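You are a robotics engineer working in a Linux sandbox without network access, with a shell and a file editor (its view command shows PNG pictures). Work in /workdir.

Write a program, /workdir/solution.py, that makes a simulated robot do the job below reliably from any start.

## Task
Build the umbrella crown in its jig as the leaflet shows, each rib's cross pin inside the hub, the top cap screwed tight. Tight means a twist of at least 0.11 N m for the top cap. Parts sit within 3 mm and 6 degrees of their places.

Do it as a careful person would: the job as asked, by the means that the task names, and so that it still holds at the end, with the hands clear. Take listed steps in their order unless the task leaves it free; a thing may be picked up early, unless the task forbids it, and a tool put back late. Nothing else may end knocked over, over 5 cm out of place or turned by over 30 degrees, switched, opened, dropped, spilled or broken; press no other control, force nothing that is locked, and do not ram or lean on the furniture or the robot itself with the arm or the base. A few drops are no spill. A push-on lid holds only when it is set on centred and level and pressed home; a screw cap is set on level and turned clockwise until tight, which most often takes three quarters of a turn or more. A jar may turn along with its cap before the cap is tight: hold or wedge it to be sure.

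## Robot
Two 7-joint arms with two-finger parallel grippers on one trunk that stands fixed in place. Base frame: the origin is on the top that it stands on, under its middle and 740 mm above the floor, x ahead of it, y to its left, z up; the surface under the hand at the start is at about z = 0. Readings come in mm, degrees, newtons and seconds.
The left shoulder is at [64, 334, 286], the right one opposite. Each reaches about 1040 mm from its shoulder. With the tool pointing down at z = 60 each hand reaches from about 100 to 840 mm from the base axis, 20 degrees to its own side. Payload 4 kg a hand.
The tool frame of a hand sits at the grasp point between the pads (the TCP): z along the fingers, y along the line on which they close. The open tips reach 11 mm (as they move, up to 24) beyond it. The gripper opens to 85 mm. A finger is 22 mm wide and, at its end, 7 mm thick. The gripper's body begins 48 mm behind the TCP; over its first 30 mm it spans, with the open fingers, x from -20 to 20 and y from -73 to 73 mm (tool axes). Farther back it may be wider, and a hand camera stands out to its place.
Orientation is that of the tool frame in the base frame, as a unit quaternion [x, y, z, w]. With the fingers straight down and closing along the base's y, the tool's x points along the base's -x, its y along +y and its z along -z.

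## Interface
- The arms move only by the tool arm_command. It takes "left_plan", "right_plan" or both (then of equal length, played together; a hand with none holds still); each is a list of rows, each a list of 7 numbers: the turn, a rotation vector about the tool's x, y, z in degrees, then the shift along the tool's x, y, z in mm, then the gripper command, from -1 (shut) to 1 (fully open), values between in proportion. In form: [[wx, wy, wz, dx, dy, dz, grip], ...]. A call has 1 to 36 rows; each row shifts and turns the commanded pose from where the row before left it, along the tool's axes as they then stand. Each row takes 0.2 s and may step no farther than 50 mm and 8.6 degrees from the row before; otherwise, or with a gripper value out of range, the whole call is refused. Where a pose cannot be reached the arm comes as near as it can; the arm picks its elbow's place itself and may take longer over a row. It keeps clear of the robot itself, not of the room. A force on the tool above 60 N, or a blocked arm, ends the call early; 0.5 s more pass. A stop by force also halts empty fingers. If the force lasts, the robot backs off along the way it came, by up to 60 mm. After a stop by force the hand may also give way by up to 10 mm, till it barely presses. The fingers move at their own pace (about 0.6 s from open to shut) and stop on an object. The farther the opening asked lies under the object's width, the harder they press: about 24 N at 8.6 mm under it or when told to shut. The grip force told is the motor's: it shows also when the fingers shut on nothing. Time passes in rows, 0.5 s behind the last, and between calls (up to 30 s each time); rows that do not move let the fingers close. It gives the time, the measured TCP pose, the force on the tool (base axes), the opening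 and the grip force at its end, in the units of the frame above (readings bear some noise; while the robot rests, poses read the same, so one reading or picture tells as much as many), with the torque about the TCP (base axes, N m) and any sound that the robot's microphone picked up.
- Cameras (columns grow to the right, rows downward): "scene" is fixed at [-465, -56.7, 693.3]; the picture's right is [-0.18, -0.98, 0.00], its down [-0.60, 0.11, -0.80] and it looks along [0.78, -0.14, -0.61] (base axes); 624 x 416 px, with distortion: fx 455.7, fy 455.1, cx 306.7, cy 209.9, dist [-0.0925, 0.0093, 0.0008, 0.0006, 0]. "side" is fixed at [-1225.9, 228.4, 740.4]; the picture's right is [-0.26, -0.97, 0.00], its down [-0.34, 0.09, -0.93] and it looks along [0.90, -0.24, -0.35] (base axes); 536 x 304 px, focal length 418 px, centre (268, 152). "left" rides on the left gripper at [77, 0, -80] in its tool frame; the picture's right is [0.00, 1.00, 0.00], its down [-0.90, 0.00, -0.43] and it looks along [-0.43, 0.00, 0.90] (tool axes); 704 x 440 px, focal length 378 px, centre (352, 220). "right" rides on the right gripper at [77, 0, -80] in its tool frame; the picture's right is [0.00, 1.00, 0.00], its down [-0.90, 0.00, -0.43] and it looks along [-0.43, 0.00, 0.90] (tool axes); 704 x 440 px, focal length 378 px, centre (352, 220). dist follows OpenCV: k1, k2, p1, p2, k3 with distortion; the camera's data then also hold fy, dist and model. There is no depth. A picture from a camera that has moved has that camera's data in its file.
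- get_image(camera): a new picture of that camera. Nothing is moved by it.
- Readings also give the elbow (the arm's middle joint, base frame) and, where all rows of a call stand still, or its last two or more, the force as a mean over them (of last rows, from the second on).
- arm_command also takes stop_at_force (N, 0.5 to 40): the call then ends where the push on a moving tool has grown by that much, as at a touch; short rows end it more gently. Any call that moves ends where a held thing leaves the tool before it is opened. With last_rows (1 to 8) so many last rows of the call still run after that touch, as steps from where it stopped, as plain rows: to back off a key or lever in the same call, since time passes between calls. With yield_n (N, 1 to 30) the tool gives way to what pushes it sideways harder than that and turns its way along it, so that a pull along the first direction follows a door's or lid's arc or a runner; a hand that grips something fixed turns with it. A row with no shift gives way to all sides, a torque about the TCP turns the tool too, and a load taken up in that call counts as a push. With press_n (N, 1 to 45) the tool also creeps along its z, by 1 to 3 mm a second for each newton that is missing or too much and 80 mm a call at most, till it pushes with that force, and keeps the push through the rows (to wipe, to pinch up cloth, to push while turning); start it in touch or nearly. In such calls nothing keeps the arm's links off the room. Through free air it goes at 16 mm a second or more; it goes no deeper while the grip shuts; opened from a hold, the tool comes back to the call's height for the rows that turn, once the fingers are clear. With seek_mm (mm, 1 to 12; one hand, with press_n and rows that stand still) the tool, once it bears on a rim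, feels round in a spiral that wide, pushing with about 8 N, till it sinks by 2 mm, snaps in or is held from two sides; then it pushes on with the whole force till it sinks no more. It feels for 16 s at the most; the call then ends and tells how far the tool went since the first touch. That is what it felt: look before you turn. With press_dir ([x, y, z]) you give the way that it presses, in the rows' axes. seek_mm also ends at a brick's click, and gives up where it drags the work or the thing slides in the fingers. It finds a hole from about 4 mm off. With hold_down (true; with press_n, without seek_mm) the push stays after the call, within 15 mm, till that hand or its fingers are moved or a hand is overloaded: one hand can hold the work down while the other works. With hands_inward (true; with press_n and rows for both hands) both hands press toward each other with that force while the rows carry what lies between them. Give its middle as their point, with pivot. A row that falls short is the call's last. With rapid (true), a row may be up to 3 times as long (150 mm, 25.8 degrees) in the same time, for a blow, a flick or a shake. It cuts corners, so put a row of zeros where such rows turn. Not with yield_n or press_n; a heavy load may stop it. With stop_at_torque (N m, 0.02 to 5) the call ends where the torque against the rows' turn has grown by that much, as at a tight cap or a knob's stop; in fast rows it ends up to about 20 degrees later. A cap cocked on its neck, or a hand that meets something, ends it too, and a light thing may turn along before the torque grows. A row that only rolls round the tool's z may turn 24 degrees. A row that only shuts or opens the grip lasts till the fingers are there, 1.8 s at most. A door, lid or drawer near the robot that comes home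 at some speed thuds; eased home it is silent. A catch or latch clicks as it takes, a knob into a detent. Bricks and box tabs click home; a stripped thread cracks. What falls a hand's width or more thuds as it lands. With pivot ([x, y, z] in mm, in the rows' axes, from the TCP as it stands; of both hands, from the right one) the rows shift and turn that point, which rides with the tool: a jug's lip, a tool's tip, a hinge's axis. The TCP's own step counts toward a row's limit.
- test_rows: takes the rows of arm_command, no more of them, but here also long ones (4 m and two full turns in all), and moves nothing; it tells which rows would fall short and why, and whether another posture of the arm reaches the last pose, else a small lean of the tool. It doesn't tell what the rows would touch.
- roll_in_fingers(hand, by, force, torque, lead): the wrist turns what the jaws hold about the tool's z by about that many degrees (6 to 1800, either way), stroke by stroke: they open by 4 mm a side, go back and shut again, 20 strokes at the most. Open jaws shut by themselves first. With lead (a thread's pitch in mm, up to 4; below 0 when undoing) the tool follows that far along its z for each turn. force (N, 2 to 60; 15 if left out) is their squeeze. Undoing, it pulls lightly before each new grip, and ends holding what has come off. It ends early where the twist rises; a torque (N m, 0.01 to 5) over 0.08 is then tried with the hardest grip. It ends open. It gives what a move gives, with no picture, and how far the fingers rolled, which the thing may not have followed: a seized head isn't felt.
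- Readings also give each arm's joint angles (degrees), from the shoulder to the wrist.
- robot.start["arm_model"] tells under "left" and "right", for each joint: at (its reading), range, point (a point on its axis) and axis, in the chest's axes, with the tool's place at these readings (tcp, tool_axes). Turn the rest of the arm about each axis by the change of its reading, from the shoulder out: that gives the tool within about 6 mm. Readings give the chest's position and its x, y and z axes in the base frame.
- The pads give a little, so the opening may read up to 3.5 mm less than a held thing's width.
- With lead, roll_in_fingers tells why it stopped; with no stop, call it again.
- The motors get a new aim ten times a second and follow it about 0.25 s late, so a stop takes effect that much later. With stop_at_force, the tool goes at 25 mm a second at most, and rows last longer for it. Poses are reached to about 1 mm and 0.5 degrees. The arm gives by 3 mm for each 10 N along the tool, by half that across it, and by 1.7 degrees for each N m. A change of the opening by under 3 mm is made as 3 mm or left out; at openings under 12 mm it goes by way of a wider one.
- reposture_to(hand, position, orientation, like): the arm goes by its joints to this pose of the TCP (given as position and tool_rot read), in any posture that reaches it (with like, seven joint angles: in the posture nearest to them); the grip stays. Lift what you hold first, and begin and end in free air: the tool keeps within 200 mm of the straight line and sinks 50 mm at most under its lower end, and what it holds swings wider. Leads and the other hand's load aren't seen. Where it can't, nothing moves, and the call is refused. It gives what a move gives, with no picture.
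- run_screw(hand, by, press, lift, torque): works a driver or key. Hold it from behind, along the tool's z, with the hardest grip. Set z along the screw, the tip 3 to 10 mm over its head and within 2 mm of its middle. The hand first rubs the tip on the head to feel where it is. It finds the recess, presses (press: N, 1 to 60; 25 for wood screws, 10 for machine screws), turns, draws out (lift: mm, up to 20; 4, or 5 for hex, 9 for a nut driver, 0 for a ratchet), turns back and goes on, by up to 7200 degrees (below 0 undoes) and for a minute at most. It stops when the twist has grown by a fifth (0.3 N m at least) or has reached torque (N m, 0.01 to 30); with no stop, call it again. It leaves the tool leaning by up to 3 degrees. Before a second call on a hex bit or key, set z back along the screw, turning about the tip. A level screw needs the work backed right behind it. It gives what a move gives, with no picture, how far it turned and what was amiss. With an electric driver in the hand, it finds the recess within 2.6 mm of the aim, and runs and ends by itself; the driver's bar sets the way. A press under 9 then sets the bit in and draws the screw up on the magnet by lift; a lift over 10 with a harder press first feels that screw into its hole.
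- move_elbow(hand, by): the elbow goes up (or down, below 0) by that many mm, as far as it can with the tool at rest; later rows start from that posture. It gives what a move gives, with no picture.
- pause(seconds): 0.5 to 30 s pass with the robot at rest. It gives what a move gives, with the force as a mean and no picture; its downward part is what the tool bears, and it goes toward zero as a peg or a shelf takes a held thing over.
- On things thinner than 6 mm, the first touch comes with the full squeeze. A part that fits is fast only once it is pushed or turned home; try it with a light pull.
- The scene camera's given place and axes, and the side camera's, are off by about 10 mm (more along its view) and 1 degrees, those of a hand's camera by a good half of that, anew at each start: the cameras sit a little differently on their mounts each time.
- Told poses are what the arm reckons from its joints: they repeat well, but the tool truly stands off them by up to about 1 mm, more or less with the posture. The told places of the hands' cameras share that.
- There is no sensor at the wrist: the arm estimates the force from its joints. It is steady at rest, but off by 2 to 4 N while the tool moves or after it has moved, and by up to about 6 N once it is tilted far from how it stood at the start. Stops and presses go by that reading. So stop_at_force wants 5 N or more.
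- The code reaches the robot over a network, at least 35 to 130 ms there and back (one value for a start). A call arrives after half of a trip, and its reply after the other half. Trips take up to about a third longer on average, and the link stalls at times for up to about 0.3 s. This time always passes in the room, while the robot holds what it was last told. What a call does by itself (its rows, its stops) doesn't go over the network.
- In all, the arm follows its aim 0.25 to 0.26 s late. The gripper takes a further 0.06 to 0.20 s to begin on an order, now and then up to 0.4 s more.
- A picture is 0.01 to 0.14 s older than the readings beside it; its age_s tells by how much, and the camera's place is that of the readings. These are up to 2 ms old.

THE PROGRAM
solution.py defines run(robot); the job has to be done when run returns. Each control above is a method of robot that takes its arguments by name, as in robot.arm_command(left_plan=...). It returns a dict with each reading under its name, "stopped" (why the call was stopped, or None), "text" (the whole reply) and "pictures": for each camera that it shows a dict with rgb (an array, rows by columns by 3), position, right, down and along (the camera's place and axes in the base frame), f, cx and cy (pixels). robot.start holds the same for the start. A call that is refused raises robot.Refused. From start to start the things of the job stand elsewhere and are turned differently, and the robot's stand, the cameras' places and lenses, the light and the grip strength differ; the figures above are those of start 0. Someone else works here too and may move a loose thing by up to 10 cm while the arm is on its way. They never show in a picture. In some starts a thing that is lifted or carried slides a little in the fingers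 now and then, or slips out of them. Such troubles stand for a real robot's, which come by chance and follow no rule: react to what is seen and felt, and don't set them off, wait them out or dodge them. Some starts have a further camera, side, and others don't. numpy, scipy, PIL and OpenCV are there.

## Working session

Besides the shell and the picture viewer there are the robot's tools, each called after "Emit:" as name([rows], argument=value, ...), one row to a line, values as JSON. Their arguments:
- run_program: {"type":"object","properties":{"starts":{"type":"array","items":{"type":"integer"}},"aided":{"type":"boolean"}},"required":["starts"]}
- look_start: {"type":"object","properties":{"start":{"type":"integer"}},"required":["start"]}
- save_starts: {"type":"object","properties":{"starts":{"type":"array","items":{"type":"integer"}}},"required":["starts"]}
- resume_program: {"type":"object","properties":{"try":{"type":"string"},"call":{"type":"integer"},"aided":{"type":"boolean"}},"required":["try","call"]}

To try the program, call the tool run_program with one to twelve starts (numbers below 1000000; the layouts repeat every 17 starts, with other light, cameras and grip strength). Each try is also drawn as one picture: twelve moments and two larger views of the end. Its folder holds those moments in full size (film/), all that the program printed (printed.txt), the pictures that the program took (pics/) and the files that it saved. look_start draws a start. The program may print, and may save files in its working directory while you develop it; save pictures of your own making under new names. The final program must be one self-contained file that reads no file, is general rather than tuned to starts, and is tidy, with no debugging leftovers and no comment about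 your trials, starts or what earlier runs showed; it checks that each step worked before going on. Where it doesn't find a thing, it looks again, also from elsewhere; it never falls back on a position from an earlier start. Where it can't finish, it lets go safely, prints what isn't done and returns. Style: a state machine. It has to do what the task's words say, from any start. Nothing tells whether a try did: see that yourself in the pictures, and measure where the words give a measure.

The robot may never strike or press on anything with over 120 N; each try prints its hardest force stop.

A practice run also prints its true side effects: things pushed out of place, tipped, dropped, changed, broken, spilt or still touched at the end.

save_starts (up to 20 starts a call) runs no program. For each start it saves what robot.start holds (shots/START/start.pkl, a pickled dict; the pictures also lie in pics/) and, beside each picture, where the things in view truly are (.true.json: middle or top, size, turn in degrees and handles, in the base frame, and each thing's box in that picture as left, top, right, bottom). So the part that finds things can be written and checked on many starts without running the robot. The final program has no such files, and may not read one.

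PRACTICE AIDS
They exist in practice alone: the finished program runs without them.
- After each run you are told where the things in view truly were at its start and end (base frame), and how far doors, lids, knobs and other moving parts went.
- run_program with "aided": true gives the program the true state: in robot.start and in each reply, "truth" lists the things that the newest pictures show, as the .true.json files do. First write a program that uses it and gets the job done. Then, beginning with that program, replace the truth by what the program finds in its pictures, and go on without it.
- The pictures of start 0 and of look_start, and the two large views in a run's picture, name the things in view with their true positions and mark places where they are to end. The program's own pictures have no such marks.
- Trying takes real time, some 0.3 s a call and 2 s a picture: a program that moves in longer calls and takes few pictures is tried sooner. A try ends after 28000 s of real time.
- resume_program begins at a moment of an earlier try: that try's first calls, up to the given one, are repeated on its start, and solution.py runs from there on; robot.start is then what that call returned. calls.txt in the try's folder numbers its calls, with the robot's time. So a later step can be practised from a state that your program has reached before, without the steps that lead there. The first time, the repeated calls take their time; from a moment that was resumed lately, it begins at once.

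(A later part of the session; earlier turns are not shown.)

```bash
cd /workdir && cat src/d_find.py && cat t13.py && cat dev/exp5.py
```

```text
# ---------------------------------------------------------------- finding things on the bench


def tinted(tints, colour):
    """How well tints lie in a colour's ranges of brightness, redness and blueness (0 to 1)."""
    low, high = np.array(colour, np.float32).T
    outside = np.maximum(low - tints, tints - high) / np.float32([0.3, 0.08, 0.1])
    return np.clip(0.5 - outside.max(-1), 0, 1)


WOOD = (-0.8, 0.6), (-0.1, 0.15), (-0.2, 0.12)
BLUE = (-1.0, 0.3), (-1.2, -0.34), (0.3, 1.2)
BLACK = (-4, -0.42), (-0.5, -0.06), (0.06, 0.6)
STEEL = (-0.6, 1.5), (-0.36, -0.1), (0.11, 0.45)
CREAM = (-0.3, 1.2), (-0.35, -0.09), (-0.2, 0.11)
BRASS = (-0.7, 1.5), (-0.3, 0.4), (-2.5, -0.28)
RED = (-1.2, 0.4), (0.27, 1.5), (-0.1, 0.6)
GREY = (-4, 1.5), (-0.43, -0.08), (0.08, 0.55)


class Chart:
    """A square lattice on a level."""

    def __init__(self, middle, half, cell, z):
        line = np.arange(-half, half + 0.1, cell)
        self.cell = cell
        self.points = np.stack(np.meshgrid(middle[0] + line, middle[1] + line, [z], indexing="ij"),
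                               -1)[:, :, 0].astype(np.float32)

    def read(self, view):
        """The tints that a view shows on the lattice, and where it shows them."""
        pixels = view.project(self.points).astype(np.float32)
        ahead = view.camera.local(self.points)[..., 2] > 0.4 * norm(self.points - view.camera.p)
        tints, clear = (cv2.remap(image, pixels, None, cv2.INTER_LINEAR)
                        for image in (view.tints, view.clear))
        return tints, clear * ahead.astype(np.float32)

    def mean(self, image, region, reach, yaw=0.0):
        """The image's mean over a region, a test of x and y, set on each cell and turned by yaw."""
        line = np.arange(-(reach // self.cell), reach // self.cell + 1) * self.cell
        x, y, _ = np.moveaxis(np.dstack(np.meshgrid(line, line, [0], indexing="ij")) @ turn_z(yaw), -1, 0)
        weights = region(x, y).astype(np.float32)
        return cv2.filter2D(image, -1, weights / weights.sum(), borderType=cv2.BORDER_CONSTANT)

    def overview(self, views, colour):
        """The share of the views that show each cell in a colour, and the best that any shows."""
        shown = [(tinted(tints, colour) * seen, seen) for tints, seen in map(self.read, views)]
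        hits, seen = np.moveaxis(np.array(shown), 1, 0)
        return hits.sum(0) / (seen.sum(0) + 0.1), hits.max(0), seen.max(0)


def find_jig(views):
    """The rough place of the blue disc, or None."""
    chart = Chart([300, 0], 800, 5, Jig.FLOOR)
    blue = chart.overview(views, BLUE)[0]
    score = (chart.mean(blue, lambda x, y: np.hypot(x, y) < Jig.RADIUS, 115)
             - chart.mean(blue, lambda x, y: np.abs(np.hypot(x, y) - 128) < 12, 140))
    return upright(chart.points.reshape(-1, 3)[score.argmax()] * [1, 1, 0]) if score.max() > 0.3 else None


def find_leaflet(views, jig):
    """The pose of the middle of the leaflet's lower edge, x pointing behind it, or None."""
    chart = Chart(jig.p, 600, 5, 0)
    _, wood, seen = chart.overview(views, WOOD)
    bench = np.maximum(wood, np.float32(norm(chart.points - jig.p) < Jig.RADIUS + 10))
    bench = cv2.morphologyEx(bench, cv2.MORPH_OPEN, np.ones((3, 3)))
    offsets, best = chart.points - jig.p, (0.0, None)
    for yaw in range(0, 360, 3):
        sheet = chart.mean(seen * (1 - bench), lambda x, y: (abs(x - 20) < 20) & (abs(y) < 210), 220, yaw)
        front = chart.mean(bench, lambda x, y: (abs(x + 12) < 12) & (abs(y) < 210), 220, yaw)
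        sides = chart.mean(bench, lambda x, y: (abs(x - 20) < 20) & (abs(abs(y) - 235) < 25), 270, yaw)
        score = sheet * front * sides * (offsets @ heading(yaw) > 100) * (norm(offsets) < 400)
        if score.max() > best[0]:
            best = score.max(), upright(chart.points.reshape(-1, 3)[score.argmax()], yaw)
    return best[1] if best[0] > 0.2 else None


class Walls:
    """The sides of the bare bench top, but for those that are open toward free points of the room."""

    def __init__(self, views, jig, shoulders, free):
        chart = Chart(jig.p, 900, 10, 0)
        share, best, _ = chart.overview(views, WOOD)
        wood = cv2.morphologyEx(np.uint8(best > 0.8), cv2.MORPH_OPEN, np.ones((5, 5)))
        _, labels, sizes, _ = cv2.connectedComponentsWithStats(wood)
        large = 1 + np.flatnonzero(sizes[1:, cv2.CC_STAT_AREA] > 0.15 * wood.sum())
        inside = [chart.points[np.isin(labels, large)]] + [p + ring(100, 0, pitch=40)[0] for p in shoulders]
        sides = ConvexHull(np.vstack(inside)[:, :2]).equations
        self.sides = sides[(free[:, :2] @ sides[:, :2].T + sides[:, 2] < 0).all(0)]
        self.bare = chart.points[cv2.erode(np.uint8(share > 0.6), np.ones((7, 7))) > 0]

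    def distance(self, points):
        return -(points[:, :2] @ self.sides[:, :2].T + self.sides[:, 2]).max(1)


class Kind:
    """What a sort of part looks like: its shape, colour and size, and how it repeats when turned.

    A rod has a half length. level is the height at which the part is laid out, and a two-sided
    part is the same when it is turned over.
    """

    def __init__(self, name, shape, colour, radius, height, period=None, length=0.0, level=0.0,
                 two_sided=False):
        self.name, self.shape, self.colour = name, shape, colour
        self.radius, self.height, self.length = radius, height, length
        self.period, self.level = period, level
        self.bulk = RIB_BULK if shape is RIB else shape
        self.middle = height / 2 * UP
        self.sides = [Pose(), Pose(height * UP, turn([180, 0, 0]))][:1 + two_sided]

    def axis(self, pose):
        """The direction of the long axis of a rib, or of the axis of another part."""
        return pose.R[:, 0 if self.shape is RIB else 2]

    def span(self, pose):
        """The heights of the lowest and the highest point."""
        heights = pose.apply(self.shape.points)[:, 2]
        return heights.min(), heights.max()

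    @cached_property
    def facets(self):
        return ConvexHull(self.shape.points - self.middle).equations

    def at_rest(self, pose, floor):
        """The pose into which the part would topple from this one on a floor."""
        normals = self.facets[:, :3] @ pose.R.T
        down = normals[np.argmin(-self.facets[:, 3] / np.maximum(-normals[:, 2], 0.01) ** 0.3
                                 + 99 * (normals[:, 2] > -0.75))]
        pose = pose.spun(pose.apply(self.middle), unit(np.cross(down, -UP)) * angle_between(down, -UP))
        return pose.shifted((floor - self.span(pose)[0]) * UP)

    def blobs(self, view, chart, tints, seen):
        """Strength and rough pose of each patch of this colour and size on a view's chart."""
        match = tinted(tints, self.colour) * seen
        ground = np.maximum(tinted(tints, WOOD), tinted(tints, BLUE) * (self.colour != BLUE))
        clutter = np.maximum(match, 0.7 * (1 - ground) * seen)
        rim = self.radius + (5 if self.length else 8 + self.height / 3)
        core, reach = max(2, 0.85 * self.radius), self.length + rim + 4
        yaws = np.arange(0, 180, 5.0) if self.length else [0.0]

        def away(x, y):
            return np.hypot(np.maximum(abs(x) - self.length, 0), y)

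        scores = np.array([chart.mean(match, lambda x, y: away(x, y) <= core, reach, yaw)
                           - chart.mean(clutter, lambda x, y: abs(away(x, y) - rim) < 3, reach, yaw)
                           for yaw in yaws])
        score = scores.max(0)
        peaks = np.argwhere((score > 0.2) & (score == maximum_filter(score, 11)))
        z = self.level + (self.height if self.height < 7 else self.height / 2)
        return [(score[i, k], upright(view.on_level(view.project(chart.points[i, k]), z),
                                      yaws[scores[:, i, k].argmax()]).at_height(self.level))
                for i, k in peaks]

    def settle(self, view, rough, screen=None):
        """Fits the shape near a rough pose."""
        step = max(0.5, norm(rough.p - view.camera.p) / 300)
        if self.length:
            yaws, spans = [-2, 0, 2, 178, 180, 182], ((20, step), (3, step))
        else:
            yaws, spans = np.arange(0, self.period or 1, 5), ((6, step), (6, step))
        pose = best_match(view, self.shape, [rough @ upright([0, 0, 0], yaw) for yaw in yaws],
                          grid(*spans, (0, 1), axes=rough.R), screen)
        return fit([view], self.shape, pose, [3, 3, 0, 0, 0, 4 if self.period else 0],
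                   screen=screen, reaches=(3, 2, 1.5))

    def recognise(self, view, rough, screen=None):
        """Like settle, but without support where a part of the same colour fits better."""
        found = self.settle(view, rough, screen)
        rivals = [k for k in KINDS.values() if k.colour == self.colour == BLACK and k is not self]
        if any(k.settle(view, rough, screen).support > found.support for k in rivals):
            return found._replace(support=0.0)
        return found


KINDS = {kind.name: kind for kind in (
    Kind("stand", STAND, BLUE, 26, 6, period=90),
    Kind("shaft", SHAFT, STEEL, 4.8, 118, period=60, length=50),
    Kind("runner", RUNNER, BLACK, 12.75, 32),
    Kind("spring", SPRING, STEEL, 7.4, 20, two_sided=True),
    Kind("hub", HUB, CREAM, 17.9, 21, period=60),
    Kind("rib", RIB, STEEL, 1.8, 6, period=360, length=50, level=12, two_sided=True),
    Kind("plate", PLATE, BRASS, 17, 9),
    Kind("washer", WASHER, RED, 11, 6, two_sided=True),
    Kind("cap", CAP, BLACK, 14, 18))}

# A stray is a part that was not found by the way in which such parts are laid out.
Sighting = namedtuple("Sighting", "pose score stray", defaults=[False])


class Bench:
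    """What is known of the bench: the things that stay, and where the loose ones were seen."""

    def __init__(self, jig, leaflet, walls, shoulders):
        self.jig, self.leaflet, self.walls, self.shoulders = jig, leaflet, walls, np.array(shoulders)
        self.fixtures = [(jig, JIG), (Pose(), MAST)] + [(Pose(p * FLAT), ARM_BASE) for p in shoulders]
        self.fixtures += [(leaflet, LEAFLET)] if leaflet else []
        self.seen = {name: [] for name in KINDS}
        self.loose = {name: 6 if name == "rib" else 1 for name in KINDS}
        self.built, self.rest, self.shaft_waits = [], [], True

    def likely(self, name):
        """The best sightings of a kind, as many as there are loose parts of it."""
        return [s for s in self.seen[name] if s.score > 0.04][:self.loose[name]]

    def floor(self, point):
        return Jig.FLOOR if norm((point - self.jig.p)[:2]) < Jig.RADIUS else 0.0

    def crowding(self, shoulder, point):
        """How closely an arm has to pass the other one to reach a point (0 where there is room)."""
        other = max(self.shoulders - shoulder, key=norm)
        return max(0, 200 - norm(np.linspace(0, point - shoulder, 20)[:, :2] - other[:2]).min())

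    def screen(self, points, eye, grown=0.5):
        """Which points the fixtures hide from the eye."""
        return np.any([solid.hides(pose.local(points), pose.local(eye), grown)
                       for pose, solid in self.fixtures], 0)

    def sight(self, views, names, middle=None, half=560):
        """Where the views show each of the named kinds, the likeliest place first."""
        middle = self.jig.p if middle is None else middle
        found = {name: [] for name in names}
        for view in views:
            centre = middle if half < 300 else view.on_level(view.centre + [0, 40], 0)
            chart = Chart(centre, min(half, 0.9 * view.camera.p[2]), 2.0, 10)
            tints, seen = chart.read(view)
            for name in names:
                kind = KINDS[name]
                blobs = [(strength, pose) for strength, pose in kind.blobs(view, chart, tints, seen)
                         if norm(pose.p - middle) < half
                         and not self.screen(pose.p[None] + 0.5 * kind.height * UP, view.camera.p, 4)[0]]
                for strength, pose in sorted(blobs, key=lambda b: -b[0])[:8 if kind.colour == STEEL else 3]:
                    match = kind.recognise(view, pose, self.screen)
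                    if match.support > 0.45 and match.count > 25:
                        nearness = 300 / max(200, norm(match.pose.p - view.camera.p))
                        found[name].append(Sighting(match.pose, nearness * strength * match.support ** 3))
        return {name: merged(sightings) for name, sightings in found.items()}

    def update(self, views, middle=None, half=560):
        """Takes in new views; what they should have shown again and do not becomes doubtful."""
        def in_view(point):
            return ((middle is None or norm(point - middle) < half)
                    and any(view.sees(point[None], 40)[0] and not self.screen(point[None], view.camera.p, 8)[0]
                            for view in views))

        strays = [s.pose.apply(KINDS[name].bulk.points) for name in KINDS for s in self.seen[name] if s.stray]
        names = [name for name in KINDS if name != "shaft" and self.loose[name] > sum(s.stray for s in self.seen[name])]
        fresh = self.sight(views, names, middle, half)
        if self.shaft_waits:
            fresh["shaft"] = [s._replace(pose=shaft_in(s.pose, views[-1])) for s in fresh["stand"]]
        for name, sightings in fresh.items():
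            sightings[:] = [s for s in sightings
                            if all(norm((points - s.pose.p)[:, :2]).min() > 12 for points in strays)]
            old = [s._replace(score=s.score * (0.2 if in_view(s.pose.p) and not s.stray else 1))
                   for s in self.seen[name] if s.stray or all(norm(s.pose.p - new.pose.p) > 16 for new in sightings)]
            self.seen[name] = merged(sightings + old)
        return fresh

    def take(self, name, place):
        """Notes that a hand has taken a part."""
        if name == "rib" and place[2] > 8 and not self.floor(place):
            self.rest += [place] + [s.pose.p for s in self.likely(name) if not s.stray]
        self.forget(name, place)
        self.loose[name] -= 1
        self.seen[name], self.shaft_waits = self.likely(name), False

    def bare(self):
        """Places on the open bench, away from all things and from the ribs' rest."""
        rest = np.array(self.rest + [s.pose.p for s in self.likely("rib")] + [self.jig.p]) * FLAT
        return [p for p in self.walls.bare[(self.walls.bare[:, :2] // 10 % 3 == 0).all(1)]
                if norm(rest - p).min() > 95 and self.clearance([Pose(p)], np.array([[0, 0, 45, 45.0]])) >= 0]

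    def lookouts(self, firsts):
        """Places from which the whole bench in reach is seen, beginning with the likeliest ones."""
        start = [*firsts, self.jig.p][0]
        others = sorted(self.walls.bare, key=lambda p: norm(p - start))
        near = [p for p in others if norm(p - start) < 260] if norm(self.jig.p - start) > 260 else []
        others = [p for p in others if norm(p - self.jig.p) < 540]
        places = []
        for group, apart in ((firsts, 100), (near, 200), ([self.jig.p], 55), (others, 200)):
            for p in group:
                if all(norm((p - q)[:2]) > apart for q in places) and norm((self.shoulders - p)[:, :2]).min() < 760:
                    places.append(p * FLAT)
        return places

    def add_stray(self, name, pose):
        self.seen[name].insert(0, Sighting(pose, 10.0, True))

    def forget(self, name, place):
        self.seen[name] = [s for s in self.seen[name] if norm(s.pose.p - place) > 12]

    def things(self):
        """Name, pose and shape of each loose thing."""
        return [(name, s.pose, KINDS[name].bulk) for name in KINDS for s in self.likely(name)]

    def obstacles(self, but=None):
        """The solids that a hand has to keep off, but for the part at the place but."""
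        return ([(pose, ARM_ROOM if shape is ARM_BASE else shape) for pose, shape in self.fixtures]
                + self.built + [(self.jig, DISC), (Pose(), self.walls)]
                + [(pose, shape) for name, pose, shape in self.things()
                   if but is None or name == "stand" or norm(pose.p - but) > 12])

    def known_bodies(self):
        """Convex bodies that span all the things whose place is known."""
        solids = self.fixtures + self.built + [thing[1:] for thing in self.things()]
        solids += [(self.leaflet, LEAFLET_FOOT)] if self.leaflet else []
        rim = self.jig.apply(ring(Jig.RADIUS, 0, pitch=12)[0])
        return ([body for pose, shape in solids for body in shape.bodies(pose)]
                + [np.array([a, b, a + Jig.FLOOR * UP, b + Jig.FLOOR * UP]) for a, b in zip(rim, np.roll(rim, 1, 0))])

    def clearance(self, tools, balls, but=None):
        """The least distance from the obstacles of balls that ride on a tool at these poses."""
        centres = np.concatenate([tool.apply(balls[:, :3]) for tool in tools])
        radii = np.tile(balls[:, 3], len(tools))
        floor = (centres[:, 2] - radii)[radii > 10].min(initial=99)
        return min(floor, *[(solid.distance(pose.local(centres)) - radii).min()
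                            for pose, solid in self.obstacles(but)])


def shaft_in(stand, view):
    """The shaft's pose in its stand: its flats lie along one pair of the stand's sides."""
    return best_match(view, SHAFT, [stand @ upright([0, 0, 6], yaw) for yaw in (0, 30)], np.zeros((1, 3)))


def has_slid(before, after, bodies):
    """Whether a part in the hand, which the bodies span in one view, shows elsewhere in a later one."""
    mask = before.covered(bodies) * before.clear
    edges = [norm(view.slopes[1]) / (norm(view.slopes[1]) + 4) for view in (before, after)]
    first, second = [image - cv2.GaussianBlur(image, (0, 0), 4) for image in edges]
    lag = max(range(-40, 41), key=lambda lag: (mask * first * np.roll(second, -lag, 0)).sum())
    log("INHAND", lag)
    return abs(lag) > 3


def in_hand(view, shape, tool, held):
    """The pose of a part in the hand as a view shows it, if it may have slid or swung between the pads."""
    expected, axes = tool @ held, tool.R
    poses = [expected.spun(tool.apply(12 * UP), angle * axes[:, 1]) for angle in range(-16, 17, 2)]
    start = best_match(view, shape, poses, grid((7, 0.7), (0, 1), (8, 2), axes=axes))
    found = fit([view], shape, start, [2, 1.5, 2, 0, 4, 0], axes)
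    log("REFIT", (tool.inverse() @ found.pose).p - held.p, turn_of(axes.T @ found.pose.R @ held.R.T), found.support)
    return tool.inverse() @ found.pose


def swung(view, tool, held):
    """The shaft's pose in the hand if it has swung between the pads, by where a view shows its foot."""
    poses = [(tool @ held).spun(tool.apply(12 * UP), angle * tool.R[:, 1]) for angle in np.arange(-16, 16.1, 0.25)]
    scores = [scan(view, SHAFT, pose, np.zeros((1, 3)), lambda points, _: pose.local(points)[:, 2] > 5)
              for pose in poses]
    log("SWUNG", np.argmax(scores) / 4 - 16, np.max(scores))
    return tool.inverse() @ poses[np.argmax(scores)]


def merged(sightings):
    """Joins the sightings of one place; the best of them gives the pose."""
    groups = []
    for sighting in sorted(sightings, key=lambda s: -s.score):
        near = [i for i, group in enumerate(groups) if norm(group.pose.p - sighting.pose.p) < 16]
        if near:
            groups[near[0]] = groups[near[0]]._replace(score=groups[near[0]].score + 0.3 * sighting.score)
        else:
            groups.append(sighting)
    return sorted(groups, key=lambda s: -s.score)


# ---------------------------------------------------------------- finding a part however it lies


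def unlike_disc(view, jig):
    """0 at the pixels that look like the jig's disc round them, whose sheen is nearly grey; else 1."""
    disc = view.covered([jig.apply(ring(Jig.RADIUS, Jig.FLOOR, pitch=12)[0])]) > 0
    if not disc.any():
        return 1
    signs = np.dstack([view.tints[..., 0] / 3, view.tints[..., 2] - view.tints[..., 1]])
    ground = np.where(disc[..., None], signs, np.median(signs[disc], 0))[::8, ::8]
    ground = cv2.resize(median_filter(ground, (11, 11, 1)), disc.shape[::-1])
    return np.where(disc, np.clip((norm(signs - ground) - 0.06) / 0.06, 0, 1), 1)


class Space:
    """How likely each cell of a block of space holds something of a kind's colour, by all views."""

    HALF, CELL, TOP = 160.0, 2.0, 146.0

    def __init__(self, views, kind, bench, middle):
        line = np.arange(-self.HALF, self.HALF + 0.1, self.CELL)
        self.points = np.stack(np.meshgrid(middle[0] + line, middle[1] + line, np.arange(1, self.TOP, self.CELL),
                                           indexing="ij"), -1).astype(np.float32)
        colour = GREY if kind.colour in (STEEL, BLACK) else kind.colour
        mend = cv2.getStructuringElement(cv2.MORPH_ELLIPSE, (1, 1) if kind.length else (13, 13))
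        known, self.masks, votes, voters = bench.known_bodies(), [], 0, 0.7
        for view in views:
            free = view.clear * (1 - cv2.dilate(view.covered(known), np.ones((5, 5))))
            hit = cv2.morphologyEx(tinted(view.tints, colour) * unlike_disc(view, bench.jig), cv2.MORPH_CLOSE, mend)
            self.masks.append((view, hit, free))
            image = np.dstack([free * (2.5 * hit - 1.5), free]).astype(np.float32)
            seen = view.sample(view.project(self.points), np.pad(image[1:-1, 1:-1], ((1, 1), (1, 1), (0, 0))))
            votes, voters = votes + seen[..., 0], voters + seen[..., 1]
        self.filled = np.maximum(votes / voters, 0)

    def at(self, points):
        return map_coordinates(self.filled, np.moveaxis((points - self.points[0, 0, 0]) / self.CELL, -1, 0), order=1)

    def agreement(self, shape, pose):
        """How well the shape's outline and the patches of the colour cover each other (0 to 1)."""
        both, either = 0, 200
        for view, hit, free in self.masks:
            inside = view.covered(shape.bodies(pose))
            both += (inside * hit * free).sum()
            either += (np.maximum(inside, hit * cv2.dilate(inside, np.ones((11, 11)))) * free).sum()
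        return both / either

    def lumps(self, radius, jig):
        """Frames in the middles of the fullest lone places about that large: low, or in the jig."""
        size = int(1.4 * radius / self.CELL) | 1
        mean = uniform_filter(self.filled, size, mode="constant")
        score = mean - uniform_filter(mean, (3 * size, 3 * size, 1), mode="constant")
        score *= (self.points[..., 2] < 36) | (norm(self.points[..., :2] - jig.p[:2]) < Jig.RADIUS)
        found, least = [], max(0.1, 0.4 * score.max())
        while len(found) < 4 and score.max() > least:
            found.append(Pose(self.points.reshape(-1, 3)[score.argmax()]))
            score[(np.abs(self.points - found[-1].p) < [2 * radius, 2 * radius, 40]).all(-1)] = 0
        return found

    def rods(self, radius):
        """Frames in the middles of the likeliest thin rods as long as a rib, x along them."""
        cloud, weights = self.points[self.filled > 0.4], self.filled[self.filled > 0.4]
        found, chance = [], np.random.default_rng(0)
        while len(cloud) > 30 and len(found) < 6:
            a, b = cloud[chance.integers(len(cloud), size=(2, 4000))]
            keep = (norm(b - a) > 25) & (norm(b - a) < 115)
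            if not keep.any():
                break
            middles, ways = (a + b)[keep] / 2, unit(b - a)[keep]
            sides = unit(np.cross(UP + [1e-3, 0, 0], ways))
            lines = middles[:, None] + np.arange(-104, 105, 2.0)[:, None] * ways[:, None]
            beside = np.minimum(*[self.at(lines + sign * (radius + 5) * sides[:, None]) for sign in (1, -1)])
            score = uniform_filter(np.maximum(self.at(lines) - beside, 0), (1, 57), mode="constant")
            i, k = np.unravel_index(score.argmax(), score.shape)
            if score[i, k] < 0.15:
                break
            frame = Pose(lines[i, k], np.stack([ways[i], sides[i], np.cross(ways[i], sides[i])], 1))
            for _ in range(3):
                local = frame.local(cloud)
                near = (np.abs(local) < [60, radius + 2.5, 3 * radius + 5]).all(1)
                if near.sum() > 8:
                    (dy, dz), (y, z) = np.polyfit(local[near, 0], local[near, 1:], 1, w=weights[near])
                    frame = frame @ Pose([0, y, z], turn(np.degrees([0, -dz, dy])))
            found.append(frame)
            cloud, weights = cloud[~near], weights[~near]
        return found


def attitudes(kind):
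    """The ways in which a part may be turned in the frame of a lump or a rod."""
    if kind.length:
        rolls = [turn([0, 90, 0]) @ turn_z(30)] if kind.name == "shaft" else [np.eye(3), turn([90, 0, 0])]
        return [turn_z(end + yaw) @ turn([0, pitch, 0]) @ roll
                for end, yaw, pitch, roll in product((0, 180), (-1.2, 0, 1.2), (-3, 0, 3), rolls)]
    tilts = [(0, 360), (20, 45), (42, 30), (64, 20), (85, 15)]
    tilts += [(180 - tilt, step) for tilt, step in tilts[:-1] if len(kind.sides) == 1]
    return [turn_z(yaw) @ turn([0, tilt, 0]) @ turn_z(spin) for tilt, step in tilts for yaw in range(0, 360, step)
            for spin in range(0, kind.period if kind.period and step == 360 else 1, 15)]


Find = namedtuple("Find", "pose support agreement merit")


def locate(views, kind, bench, middle):
    """The places, unknown so far, at which several views show a part of a kind; the best first."""
    space, shape = Space(views, kind, bench, middle), kind.shape
    if shape is SPRING:
        views, shape = [view.painted(hit) for view, hit, _ in space.masks], Shape(Drum(7.3, 0, 20))

    def trials(poses, axes, spans, spread, bonus):
        matches = best_matches(views, shape, poses, grid(*spans, axes=axes), bench.screen)
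        for way_up in (-1, 0, 1):
            for pose in [p for p in matches if round(p.R[2, 2]) == way_up][:2]:
                found = fit(views, shape, pose, spread, axes, bench.screen, (4, 3, 2, 1.5, 1.5))
                agreement = space.agreement(kind.shape, found.pose)
                sunk = max(0, -1.5 - kind.span(found.pose)[0])
                merit = found.support + agreement + 0.2 * np.log(found.count + 1) - 0.1 * sunk + bonus
                yield Find(found.pose, found.support, agreement, merit)

    finds = []
    if not kind.length and norm(middle - bench.jig.p) < 60:
        on_shaft = [bench.jig @ upright(80 * UP, yaw) for yaw in range(0, kind.period or 1, 10)]
        finds += trials(on_shaft, np.eye(3), ((1, 1), (1, 1), (50, 1)), [2, 2, 2, 0, 0, 8], 0)
    for seed in space.rods(kind.radius) if kind.length else space.lumps(kind.radius, bench.jig):
        poses = [seed @ Pose(-R @ kind.middle, R) for R in attitudes(kind)]
        spans = ((24, 1.5), (2, 1), (6, 2)) if kind.length else ((5, 1), (5, 1), (12, 2))
        options = list(trials(poses, seed.R, spans, [3, 3, 3, 0 if kind.length else 8, 8, 8], 0))
        for floor in {bench.floor(seed.p), kind.level}:
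            options += trials([kind.at_rest(pose, floor) for pose in poses], turn_z(seed.yaw),
                              (*spans[:2], (0, 1)), [3, 3, 0, 0, 0, 8], 0.12)
        if options:
            best = max(options, key=lambda find: find.merit)
            rested = kind.at_rest(best.pose, bench.floor(best.pose.apply(kind.middle)))
            if not kind.length and norm(rested.apply(shape.points) - best.pose.apply(shape.points)).max() < 4:
                best = best._replace(pose=rested)
            centre = best.pose.apply(kind.middle)
            hovers = centre[2] > 70 and norm((centre - bench.jig.p)[:2]) > 140
            finds += [] if hovers or bench.screen(centre[None], centre + UP)[0] else [best]
    return sorted(finds, key=lambda find: -find.support - find.agreement)
from off import *
import time
j=job_of('runs/037_start357/s0414_search.pkl')
for r in ('037','038'):
    views=[lv(f'runs/{r}_start357/v{i:03d}.pkl') for i in range(4)]
    for z in (126,127,128):
        p=j.bench.jig@upright(z*UP)
        f=fit(views,CAP,p,[2,2,2,0,0,8],np.eye(3),j.bench.screen,(4,3,2,1.5,1.5))
        print(r,z,f.pose.p,f.support,f.count,[round(fit([v],CAP,f.pose,[2,2,0,0,0,0]).support,2) for v in views],[(fit([v],CAP,f.pose,[2,2,0,0,0,0]).pose.p-f.pose.p)[:2] for v in views])
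    print([v.tool.p for v in views],[v.tool.tilt for v in views])

def experiment(job, robot):
    job.finds = []
    real = Arm.screw
    count = [0]
    def screw(self, angle, torque):
        count[0] += 1
        rolled, tight = real(self, angle, torque)
        return rolled, tight or count[0] in (2, 3)
    Arm.screw = screw
    state = job.tighten
    while state and _calls[0] < _CALL + 100:
        log("STATE", state, job)
        job.patience -= 1
        try: state = state() if job.patience else job.give_up()
        except (Trouble, job.arm.robot.Refused, ValueError) as trouble:
            log("TROUBLE", trouble); state = job.recover if job.patience > 0 else None
```

```bash
cd /workdir && wc -l src/*.py
```

```text
   118 src/a_head.py
   244 src/b_view.py
   270 src/c_shapes.py
   504 src/d_find.py
   216 src/e_arm.py
   299 src/f_plan.py
   113 src/g_move.py
   572 src/h_job.py
  2336 total
```

```bash
cd /workdir && cat src/a_head.py src/b_view.py
```

```text
"""Builds the umbrella crown in its jig with either hand, guided by the hand cameras.

Order of the leaflet: shaft, runner, spring, hub, six ribs, lock plate, washer, top cap.
Lengths are in mm, angles in degrees, poses in the base frame unless said otherwise.
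"""
from collections import namedtuple
from contextlib import suppress
from copy import copy
from functools import cached_property, lru_cache
from itertools import product

import cv2
import numpy as np
from scipy.ndimage import gaussian_filter1d, map_coordinates, maximum_filter, median_filter, uniform_filter
from scipy.spatial import ConvexHull
from scipy.spatial.transform import Rotation

# ---------------------------------------------------------------- geometry

UP = np.array([0.0, 0.0, 1.0])
FLAT = np.array([1.0, 1.0, 0.0])


def vec(*values):
    return np.array(values, float)


def norm(v):
    return np.linalg.norm(v, axis=-1)


def unit(v):
    return v / (norm(v)[..., None] + 1e-12)


def turn(vector):
    """Matrix of a rotation vector."""
    return cv2.Rodrigues(np.radians(np.asarray(vector, float)))[0]


def turn_z(angle):
    return turn([0, 0, angle])


def turn_of(matrix):
    """Rotation vector of a matrix."""
    return np.degrees(Rotation.from_matrix(matrix).as_rotvec())


def bearing(v):
    return float(np.degrees(np.arctan2(v[1], v[0])))


def angle_between(a, b):
    return float(np.degrees(np.arccos(np.clip(unit(a) @ unit(b), -1, 1))))


def angle_about(axis, a, b):
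    """The turn about a unit axis that brings a nearest to b."""
    return float(np.degrees(np.arctan2(axis @ np.cross(a, b), a @ b - (a @ axis) * (b @ axis))))


def wrap(angle, period=360):
    return (angle + period / 2) % period - period / 2


def heading(angle):
    return vec(np.cos(np.radians(angle)), np.sin(np.radians(angle)), 0)


class Pose:
    """A rigid placement: position p and axes R."""

    def __init__(self, p=(0, 0, 0), R=None):
        self.p = np.array(p, float)
        self.R = np.eye(3) if R is None else np.array(R, float)

    def __matmul__(self, other):
        return Pose(self.apply(other.p), self.R @ other.R)

    def apply(self, points):
        return np.asarray(points, float) @ self.R.T + self.p

    def local(self, points):
        return (np.asarray(points, float) - self.p) @ self.R

    def inverse(self):
        return Pose(-self.R.T @ self.p, self.R.T)

    def shifted(self, shift):
        return Pose(self.p + shift, self.R)

    def at_height(self, z):
        return Pose([self.p[0], self.p[1], z], self.R)

    @property
    def yaw(self):
        return bearing(self.R[:, 0])

    @property
    def tilt(self):
        """How far the z axis is from plumb, whether it points up or down."""
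        return 90 - abs(90 - angle_between(self.R[:, 2], UP))

    def spun(self, point, vector):
        """Turned about a point by a rotation vector."""
        return Pose(point, turn(vector)) @ self.shifted(-np.asarray(point))


def upright(p, yaw=0.0):
    return Pose(p, turn_z(yaw))


def tool_down(yaw, lean=0.0):
    """Axes of a tool that points down, its camera looking toward yaw, leaning that way."""
    return turn_z(yaw) @ turn([0, -lean, 0]) @ np.diag([-1.0, 1.0, -1.0])


# ---------------------------------------------------------------- pictures and edge fitting

CAMERA = Pose([77, 0, -79.6], [[0, -0.9026, -0.4305], [1, 0, 0], [0, -0.4305, 0.9026]])


def tip_reach(gap):
    """How far the finger tips stand beyond the TCP at an opening."""
    return float(np.interp(gap, [0, 9, 26, 40, 55, 70, 85], [24.3, 24.4, 24.0, 22.7, 20.2, 16.4, 11]))


def behind_box(points, eye, low, high):
    """Which points an axis-aligned box hides from the eye."""
    way = eye - points
    way = np.where(np.abs(way) < 1e-9, 1e-9, way)
    a, b = (np.asarray(low) - points) / way, (np.asarray(high) - points) / way
    enter, leave = np.minimum(a, b).max(-1), np.maximum(a, b).min(-1)
    return (leave > np.maximum(enter, 0)) & (enter < 1)


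def behind_drum(points, eye, radius, bottom, top):
    """Which points a cylinder on the z axis hides from the eye."""
    way = eye - points
    rise = np.where(np.abs(way[:, 2]) < 1e-9, 1e-9, way[:, 2])
    a, b = (bottom - points[:, 2]) / rise, (top - points[:, 2]) / rise
    first, last = np.maximum(np.minimum(a, b), 0), np.minimum(np.maximum(a, b), 1)
    nearest = -(points[:, :2] * way[:, :2]).sum(1) / (norm(way[:, :2]) ** 2 + 1e-9)
    t = np.clip(nearest, first, np.maximum(first, last))
    return (last > first) & (norm(points[:, :2] + t[:, None] * way[:, :2]) < radius)


class View:
    """One picture of a hand camera, with the places of the camera and of the fingers."""

    def __init__(self, picture, hand, tcp, gap, mount):
        self.hand, self.gap = hand, gap
        self.rgb = picture["rgb"].astype(np.float32)
        self.focal, self.centre = picture["f"], vec(picture["cx"], picture["cy"])
        u, _, vt = np.linalg.svd(np.stack([picture[k] for k in ("right", "down", "along")], 1))
        self.tool = Pose(tcp, u @ vt @ CAMERA.R.T)
        self.set_mount(mount)

    def set_mount(self, mount):
        """Corrects the told camera pose by how the camera truly sits on its mount."""
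        self.camera = self.tool @ CAMERA @ Pose(mount[:3], turn(mount[3:]))

    def project(self, points):
        q = self.camera.local(points)
        return self.centre + self.focal * q[..., :2] / np.maximum(q[..., 2:], 1.0)

    def on_level(self, pixels, z):
        """The points at height z that these pixels show."""
        d = (np.asarray(pixels, float) - self.centre) / self.focal
        rays = np.concatenate([d, np.ones_like(d[..., :1])], -1) @ self.camera.R.T
        return self.camera.p + rays * (z - self.camera.p[2]) / np.minimum(rays[..., 2:], -1e-3)

    def sees(self, points, border=5):
        """Which points lie in the picture and not behind a finger."""
        size = vec(*self.rgb.shape[1::-1])
        pixels = self.project(points)
        seen = ((pixels > border) & (pixels < size - 1 - border)).all(-1)
        seen &= self.camera.local(points)[..., 2] > 30
        local, eye = self.tool.local(points), self.tool.local(self.camera.p)
        tip, inner = tip_reach(self.gap), self.gap / 2
        for side in (vec(1, 1, 1), vec(1, -1, 1)):
            for low, high in (([-12, inner + 0.3, tip - 40], [12, inner + 9, tip + 1]),
                              ([-9, inner + 8, tip - 40], [9, inner + 16, tip - 3]),
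                              ([-21, inner - 2, -70], [21, inner + 50, tip - 36])):
                seen &= ~behind_box(local * side, eye * side, low, high)
        return seen

    def sample(self, pixels, image=None):
        image = self.rgb if image is None else image
        flat = np.asarray(pixels, np.float32).reshape(-1, 2)
        grid = np.pad(flat, ((0, -len(flat) % 1024), (0, 0))).reshape(-1, 1024, 2)
        out = cv2.remap(image, grid, None, cv2.INTER_LINEAR, borderMode=cv2.BORDER_REPLICATE)
        return out.reshape(grid.shape[0] * 1024, -1)[:len(flat)].reshape(*np.shape(pixels)[:-1], -1)

    def normals(self, points, tangents):
        """Pixels of edge points, and the edges' normals there (to the inside of an outline)."""
        pixels = self.project(points)
        along = unit(self.project(points + 0.1 * tangents) - pixels)
        return pixels, np.stack([along[:, 1], -along[:, 0]], 1)

    @cached_property
    def slopes(self):
        """Colour change per pixel along columns and along rows."""
        soft = cv2.GaussianBlur(self.rgb, (0, 0), 1.0)
        return [cv2.Sobel(soft, cv2.CV_32F, i, 1 - i, scale=1 / 8) for i in (1, 0)]

    @cached_property
    def clear(self):
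        """1 at the pixels that no finger covers."""
        height, width = self.rgb.shape[:2]
        pixels = np.stack(np.meshgrid(np.arange(2, width, 4), np.arange(2, height, 4)), -1)
        rays = np.dstack([(pixels - self.centre) / self.focal, np.ones(pixels.shape[:2])])
        seen = self.sees(self.camera.apply(300 * rays), 0).astype(np.float32)
        return cv2.resize(cv2.erode(seen, np.ones((3, 3))), (width, height))

    @cached_property
    def tints(self):
        """Each pixel's log brightness, redness and blueness against the bench round it."""
        red, green, blue = cv2.split(np.log(cv2.GaussianBlur(self.rgb, (0, 0), 0.7) + 4))
        tints = np.dstack([green, red - green, blue - green])
        wood = (green > 3.6) & (np.abs(red - green - 0.28) < 0.2) & (np.abs(blue - green + 0.3) < 0.2)
        usual = np.median(tints[wood], 0) if wood.sum() > 2000 else vec(4.5, 0.26, -0.29)
        sums = cv2.resize(np.dstack([tints - usual, green * 0 + 1]) * wood[..., None], None,
                          fx=1 / 8, fy=1 / 8, interpolation=cv2.INTER_AREA)
        sums = cv2.resize(cv2.GaussianBlur(sums, (0, 0), 5), green.shape[::-1])
        return (tints - usual - sums[..., :3] / (sums[..., 3:] + 0.05)).astype(np.float32)

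    def painted(self, mask):
        """The same view, showing a mask in place of the picture."""
        view = copy(self)
        view.rgb = cv2.merge([np.float32(60 * cv2.GaussianBlur(mask, (0, 0), 1.2))] * 3)
        view.__dict__.pop("slopes", None)
        return view

    def covered(self, bodies):
        """1 at the pixels that convex bodies cover, each given by points that span it."""
        mask = np.zeros(self.rgb.shape[:2], np.uint8)
        for points in bodies:
            points = points[self.camera.local(points)[:, 2] > 20]
            if len(points):
                cv2.fillConvexPoly(mask, cv2.convexHull(np.int32(8 * self.project(points))), 1, shift=3)
        return mask

    def find_edges(self, points, tangents, inks, reach):
        """The strongest edge across each model edge point, within reach pixels."""
        pixels, across = self.normals(points, tangents)
        along = np.stack([-across[:, 1], across[:, 0]], 1)
        steps = np.arange(-reach - 3, reach + 3.01, 0.5)
        grid = (pixels[:, None, None] + steps[:, None, None] * across[:, None, None]
                + np.arange(-2.0, 3.0)[:, None] * along[:, None, None])
        slope = 2 * gaussian_filter1d(self.sample(grid).mean(2), 1.5, axis=1, order=1)
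        power = contrast(slope, inks[:, None])
        peak = np.zeros(power.shape, bool)
        peak[:, 6:-6] = (power[:, 6:-6] >= power[:, 5:-7]) & (power[:, 6:-6] >= power[:, 7:-5])
        merit = np.where(peak, np.maximum(power, 0) * np.exp(-0.5 * (steps / reach) ** 2), -1)
        k, i = merit[:, 6:-6].argmax(1) + 6, np.arange(len(points))
        a, b, c = power[i, k - 1], power[i, k], power[i, k + 1]
        offset = steps[k] + np.clip(0.25 * (a - c) / np.minimum(a - 2 * b + c, -1e-6), -0.5, 0.5)
        weight = np.where(peak[i, k], np.clip((b - 2) / 5, 0, 1), 0)
        return pixels + offset[:, None] * across, across, weight


def contrast(slope, inks):
    """Edge strength: along the expected colour step where one is given, else of any kind."""
    return np.where(inks.any(-1), (slope * inks).sum(-1), norm(slope))


Fit = namedtuple("Fit", "pose support count")


def visible_edges(view, shape, pose, screen=None):
    """The edge points of a shape that a view can show: places, tangents and colour steps."""
    points, tangents, inks = shape.outline(pose.local(view.camera.p))
    world = pose.apply(points)
    seen = view.sees(world)
    if screen is not None:
        seen &= ~screen(world, view.camera.p)
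    return points[seen], tangents[seen], inks[seen]


def scan(view, shape, pose, shifts, screen=None):
    """How well the shape's edges match the picture at each shift of its pose (0 to 1)."""
    points, tangents, inks = visible_edges(view, shape, pose, screen)
    if len(points) < 8:
        return np.zeros(len(shifts))
    keep = np.linspace(0, len(points) - 1, min(len(points), 120)).astype(int)
    points, inks = pose.apply(points[keep]), inks[keep]
    across = view.normals(points, tangents[keep] @ pose.R.T)[1]
    pixels = view.project(points + shifts[:, None])
    du, dv = (view.sample(pixels, slope) for slope in view.slopes)
    nu, nv = across[:, :1], across[:, 1:]
    normal, lateral = contrast(du * nu + dv * nv, inks), norm(dv * nu - du * nv)
    return (np.maximum(normal - lateral, 0) / (np.abs(normal) + lateral + 5)).mean(1)


def match_edges(view, shape, pose, reach, screen=None):
    """A view, the shape's edge points in it, and for each the edge found, its normal and weight."""
    points, tangents, inks = visible_edges(view, shape, pose, screen)
    if not len(points):
        return view, points, np.zeros((0, 2)), np.zeros((0, 2)), np.zeros(0)
    return (view, points, *view.find_edges(pose.apply(points), tangents @ pose.R.T, inks, reach))


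def solve(residuals, start, spread, weight, scale):
    """Robust least squares; spread tells how far each unknown may be from zero."""
    x, free = start.copy(), np.flatnonzero(spread)
    for _ in range(3):
        r = residuals(x)
        slope = np.stack([(residuals(x + 0.01 * np.eye(len(x))[i]) - r) / 0.01 for i in free], 1)
        w = weight / (1 + (r / scale) ** 2) / (2 * scale) ** 2
        prior = 1 / spread[free] ** 2
        x[free] -= np.linalg.solve(slope.T @ (slope * w[:, None]) + np.diag(prior),
                                   slope.T @ (w * r) + prior * x[free])
    return x


def fit(views, shape, start, spread, axes=None, screen=None, reaches=(4, 2.5, 1.5, 1.5)):
    """Refines a pose on the edges; spread is its freedom (3 shifts, 3 turns) along the axes."""
    axes = np.eye(3) if axes is None else axes

    def placed(x):
        return Pose(start.p + axes @ x[:3], turn(axes @ x[3:]) @ start.R)

    def residuals(x):
        pose = placed(x)
        return np.concatenate([((view.project(pose.apply(points)) - found) * across).sum(1)
                               for view, points, found, across, _ in matches])

    x = np.zeros(6)
    for reach in reaches:
        matches = [match_edges(view, shape, placed(x), reach, screen) for view in views]
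        if sum(len(m[1]) for m in matches) < 8:
            return Fit(start, 0.0, 0)
        weight = np.concatenate([m[4] for m in matches])
        x = solve(residuals, x, np.array(spread, float), weight, max(0.35, reach / 4))
    return Fit(placed(x), float((weight * (np.abs(residuals(x)) < 0.8)).mean()), len(weight))


def grid(*spans, axes=None):
    """Shifts on a lattice; each span is (half width, step) along one axis."""
    lines = [np.arange(-round(h / s), round(h / s) + 1) * s if h else [0.0] for h, s in spans]
    shifts = np.stack(np.meshgrid(*lines, indexing="ij"), -1).reshape(-1, 3)
    return shifts if axes is None else shifts @ axes.T


def best_matches(views, shape, poses, shifts, screen=None):
    """Each of the poses at the best of the shifts, the best of them first."""
    scores = np.zeros((len(poses), len(shifts)))
    for view in views:
        across = np.linalg.svd((poses[0].p - view.camera.p)[None])[2][1:]
        pixel = norm(poses[0].p - view.camera.p) / view.focal
        _, distinct, index = np.unique(np.round(shifts @ across.T / pixel) @ [1, 1e4],
                                       return_index=True, return_inverse=True)
        scores += np.array([scan(view, shape, pose, shifts[distinct], screen) for pose in poses])[:, index]
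    return [poses[i].shifted(shifts[scores[i].argmax()]) for i in np.argsort(-scores.max(1))]


def best_match(view, shape, poses, shifts, screen=None):
    return best_matches([view], shape, poses, shifts, screen)[0]
```

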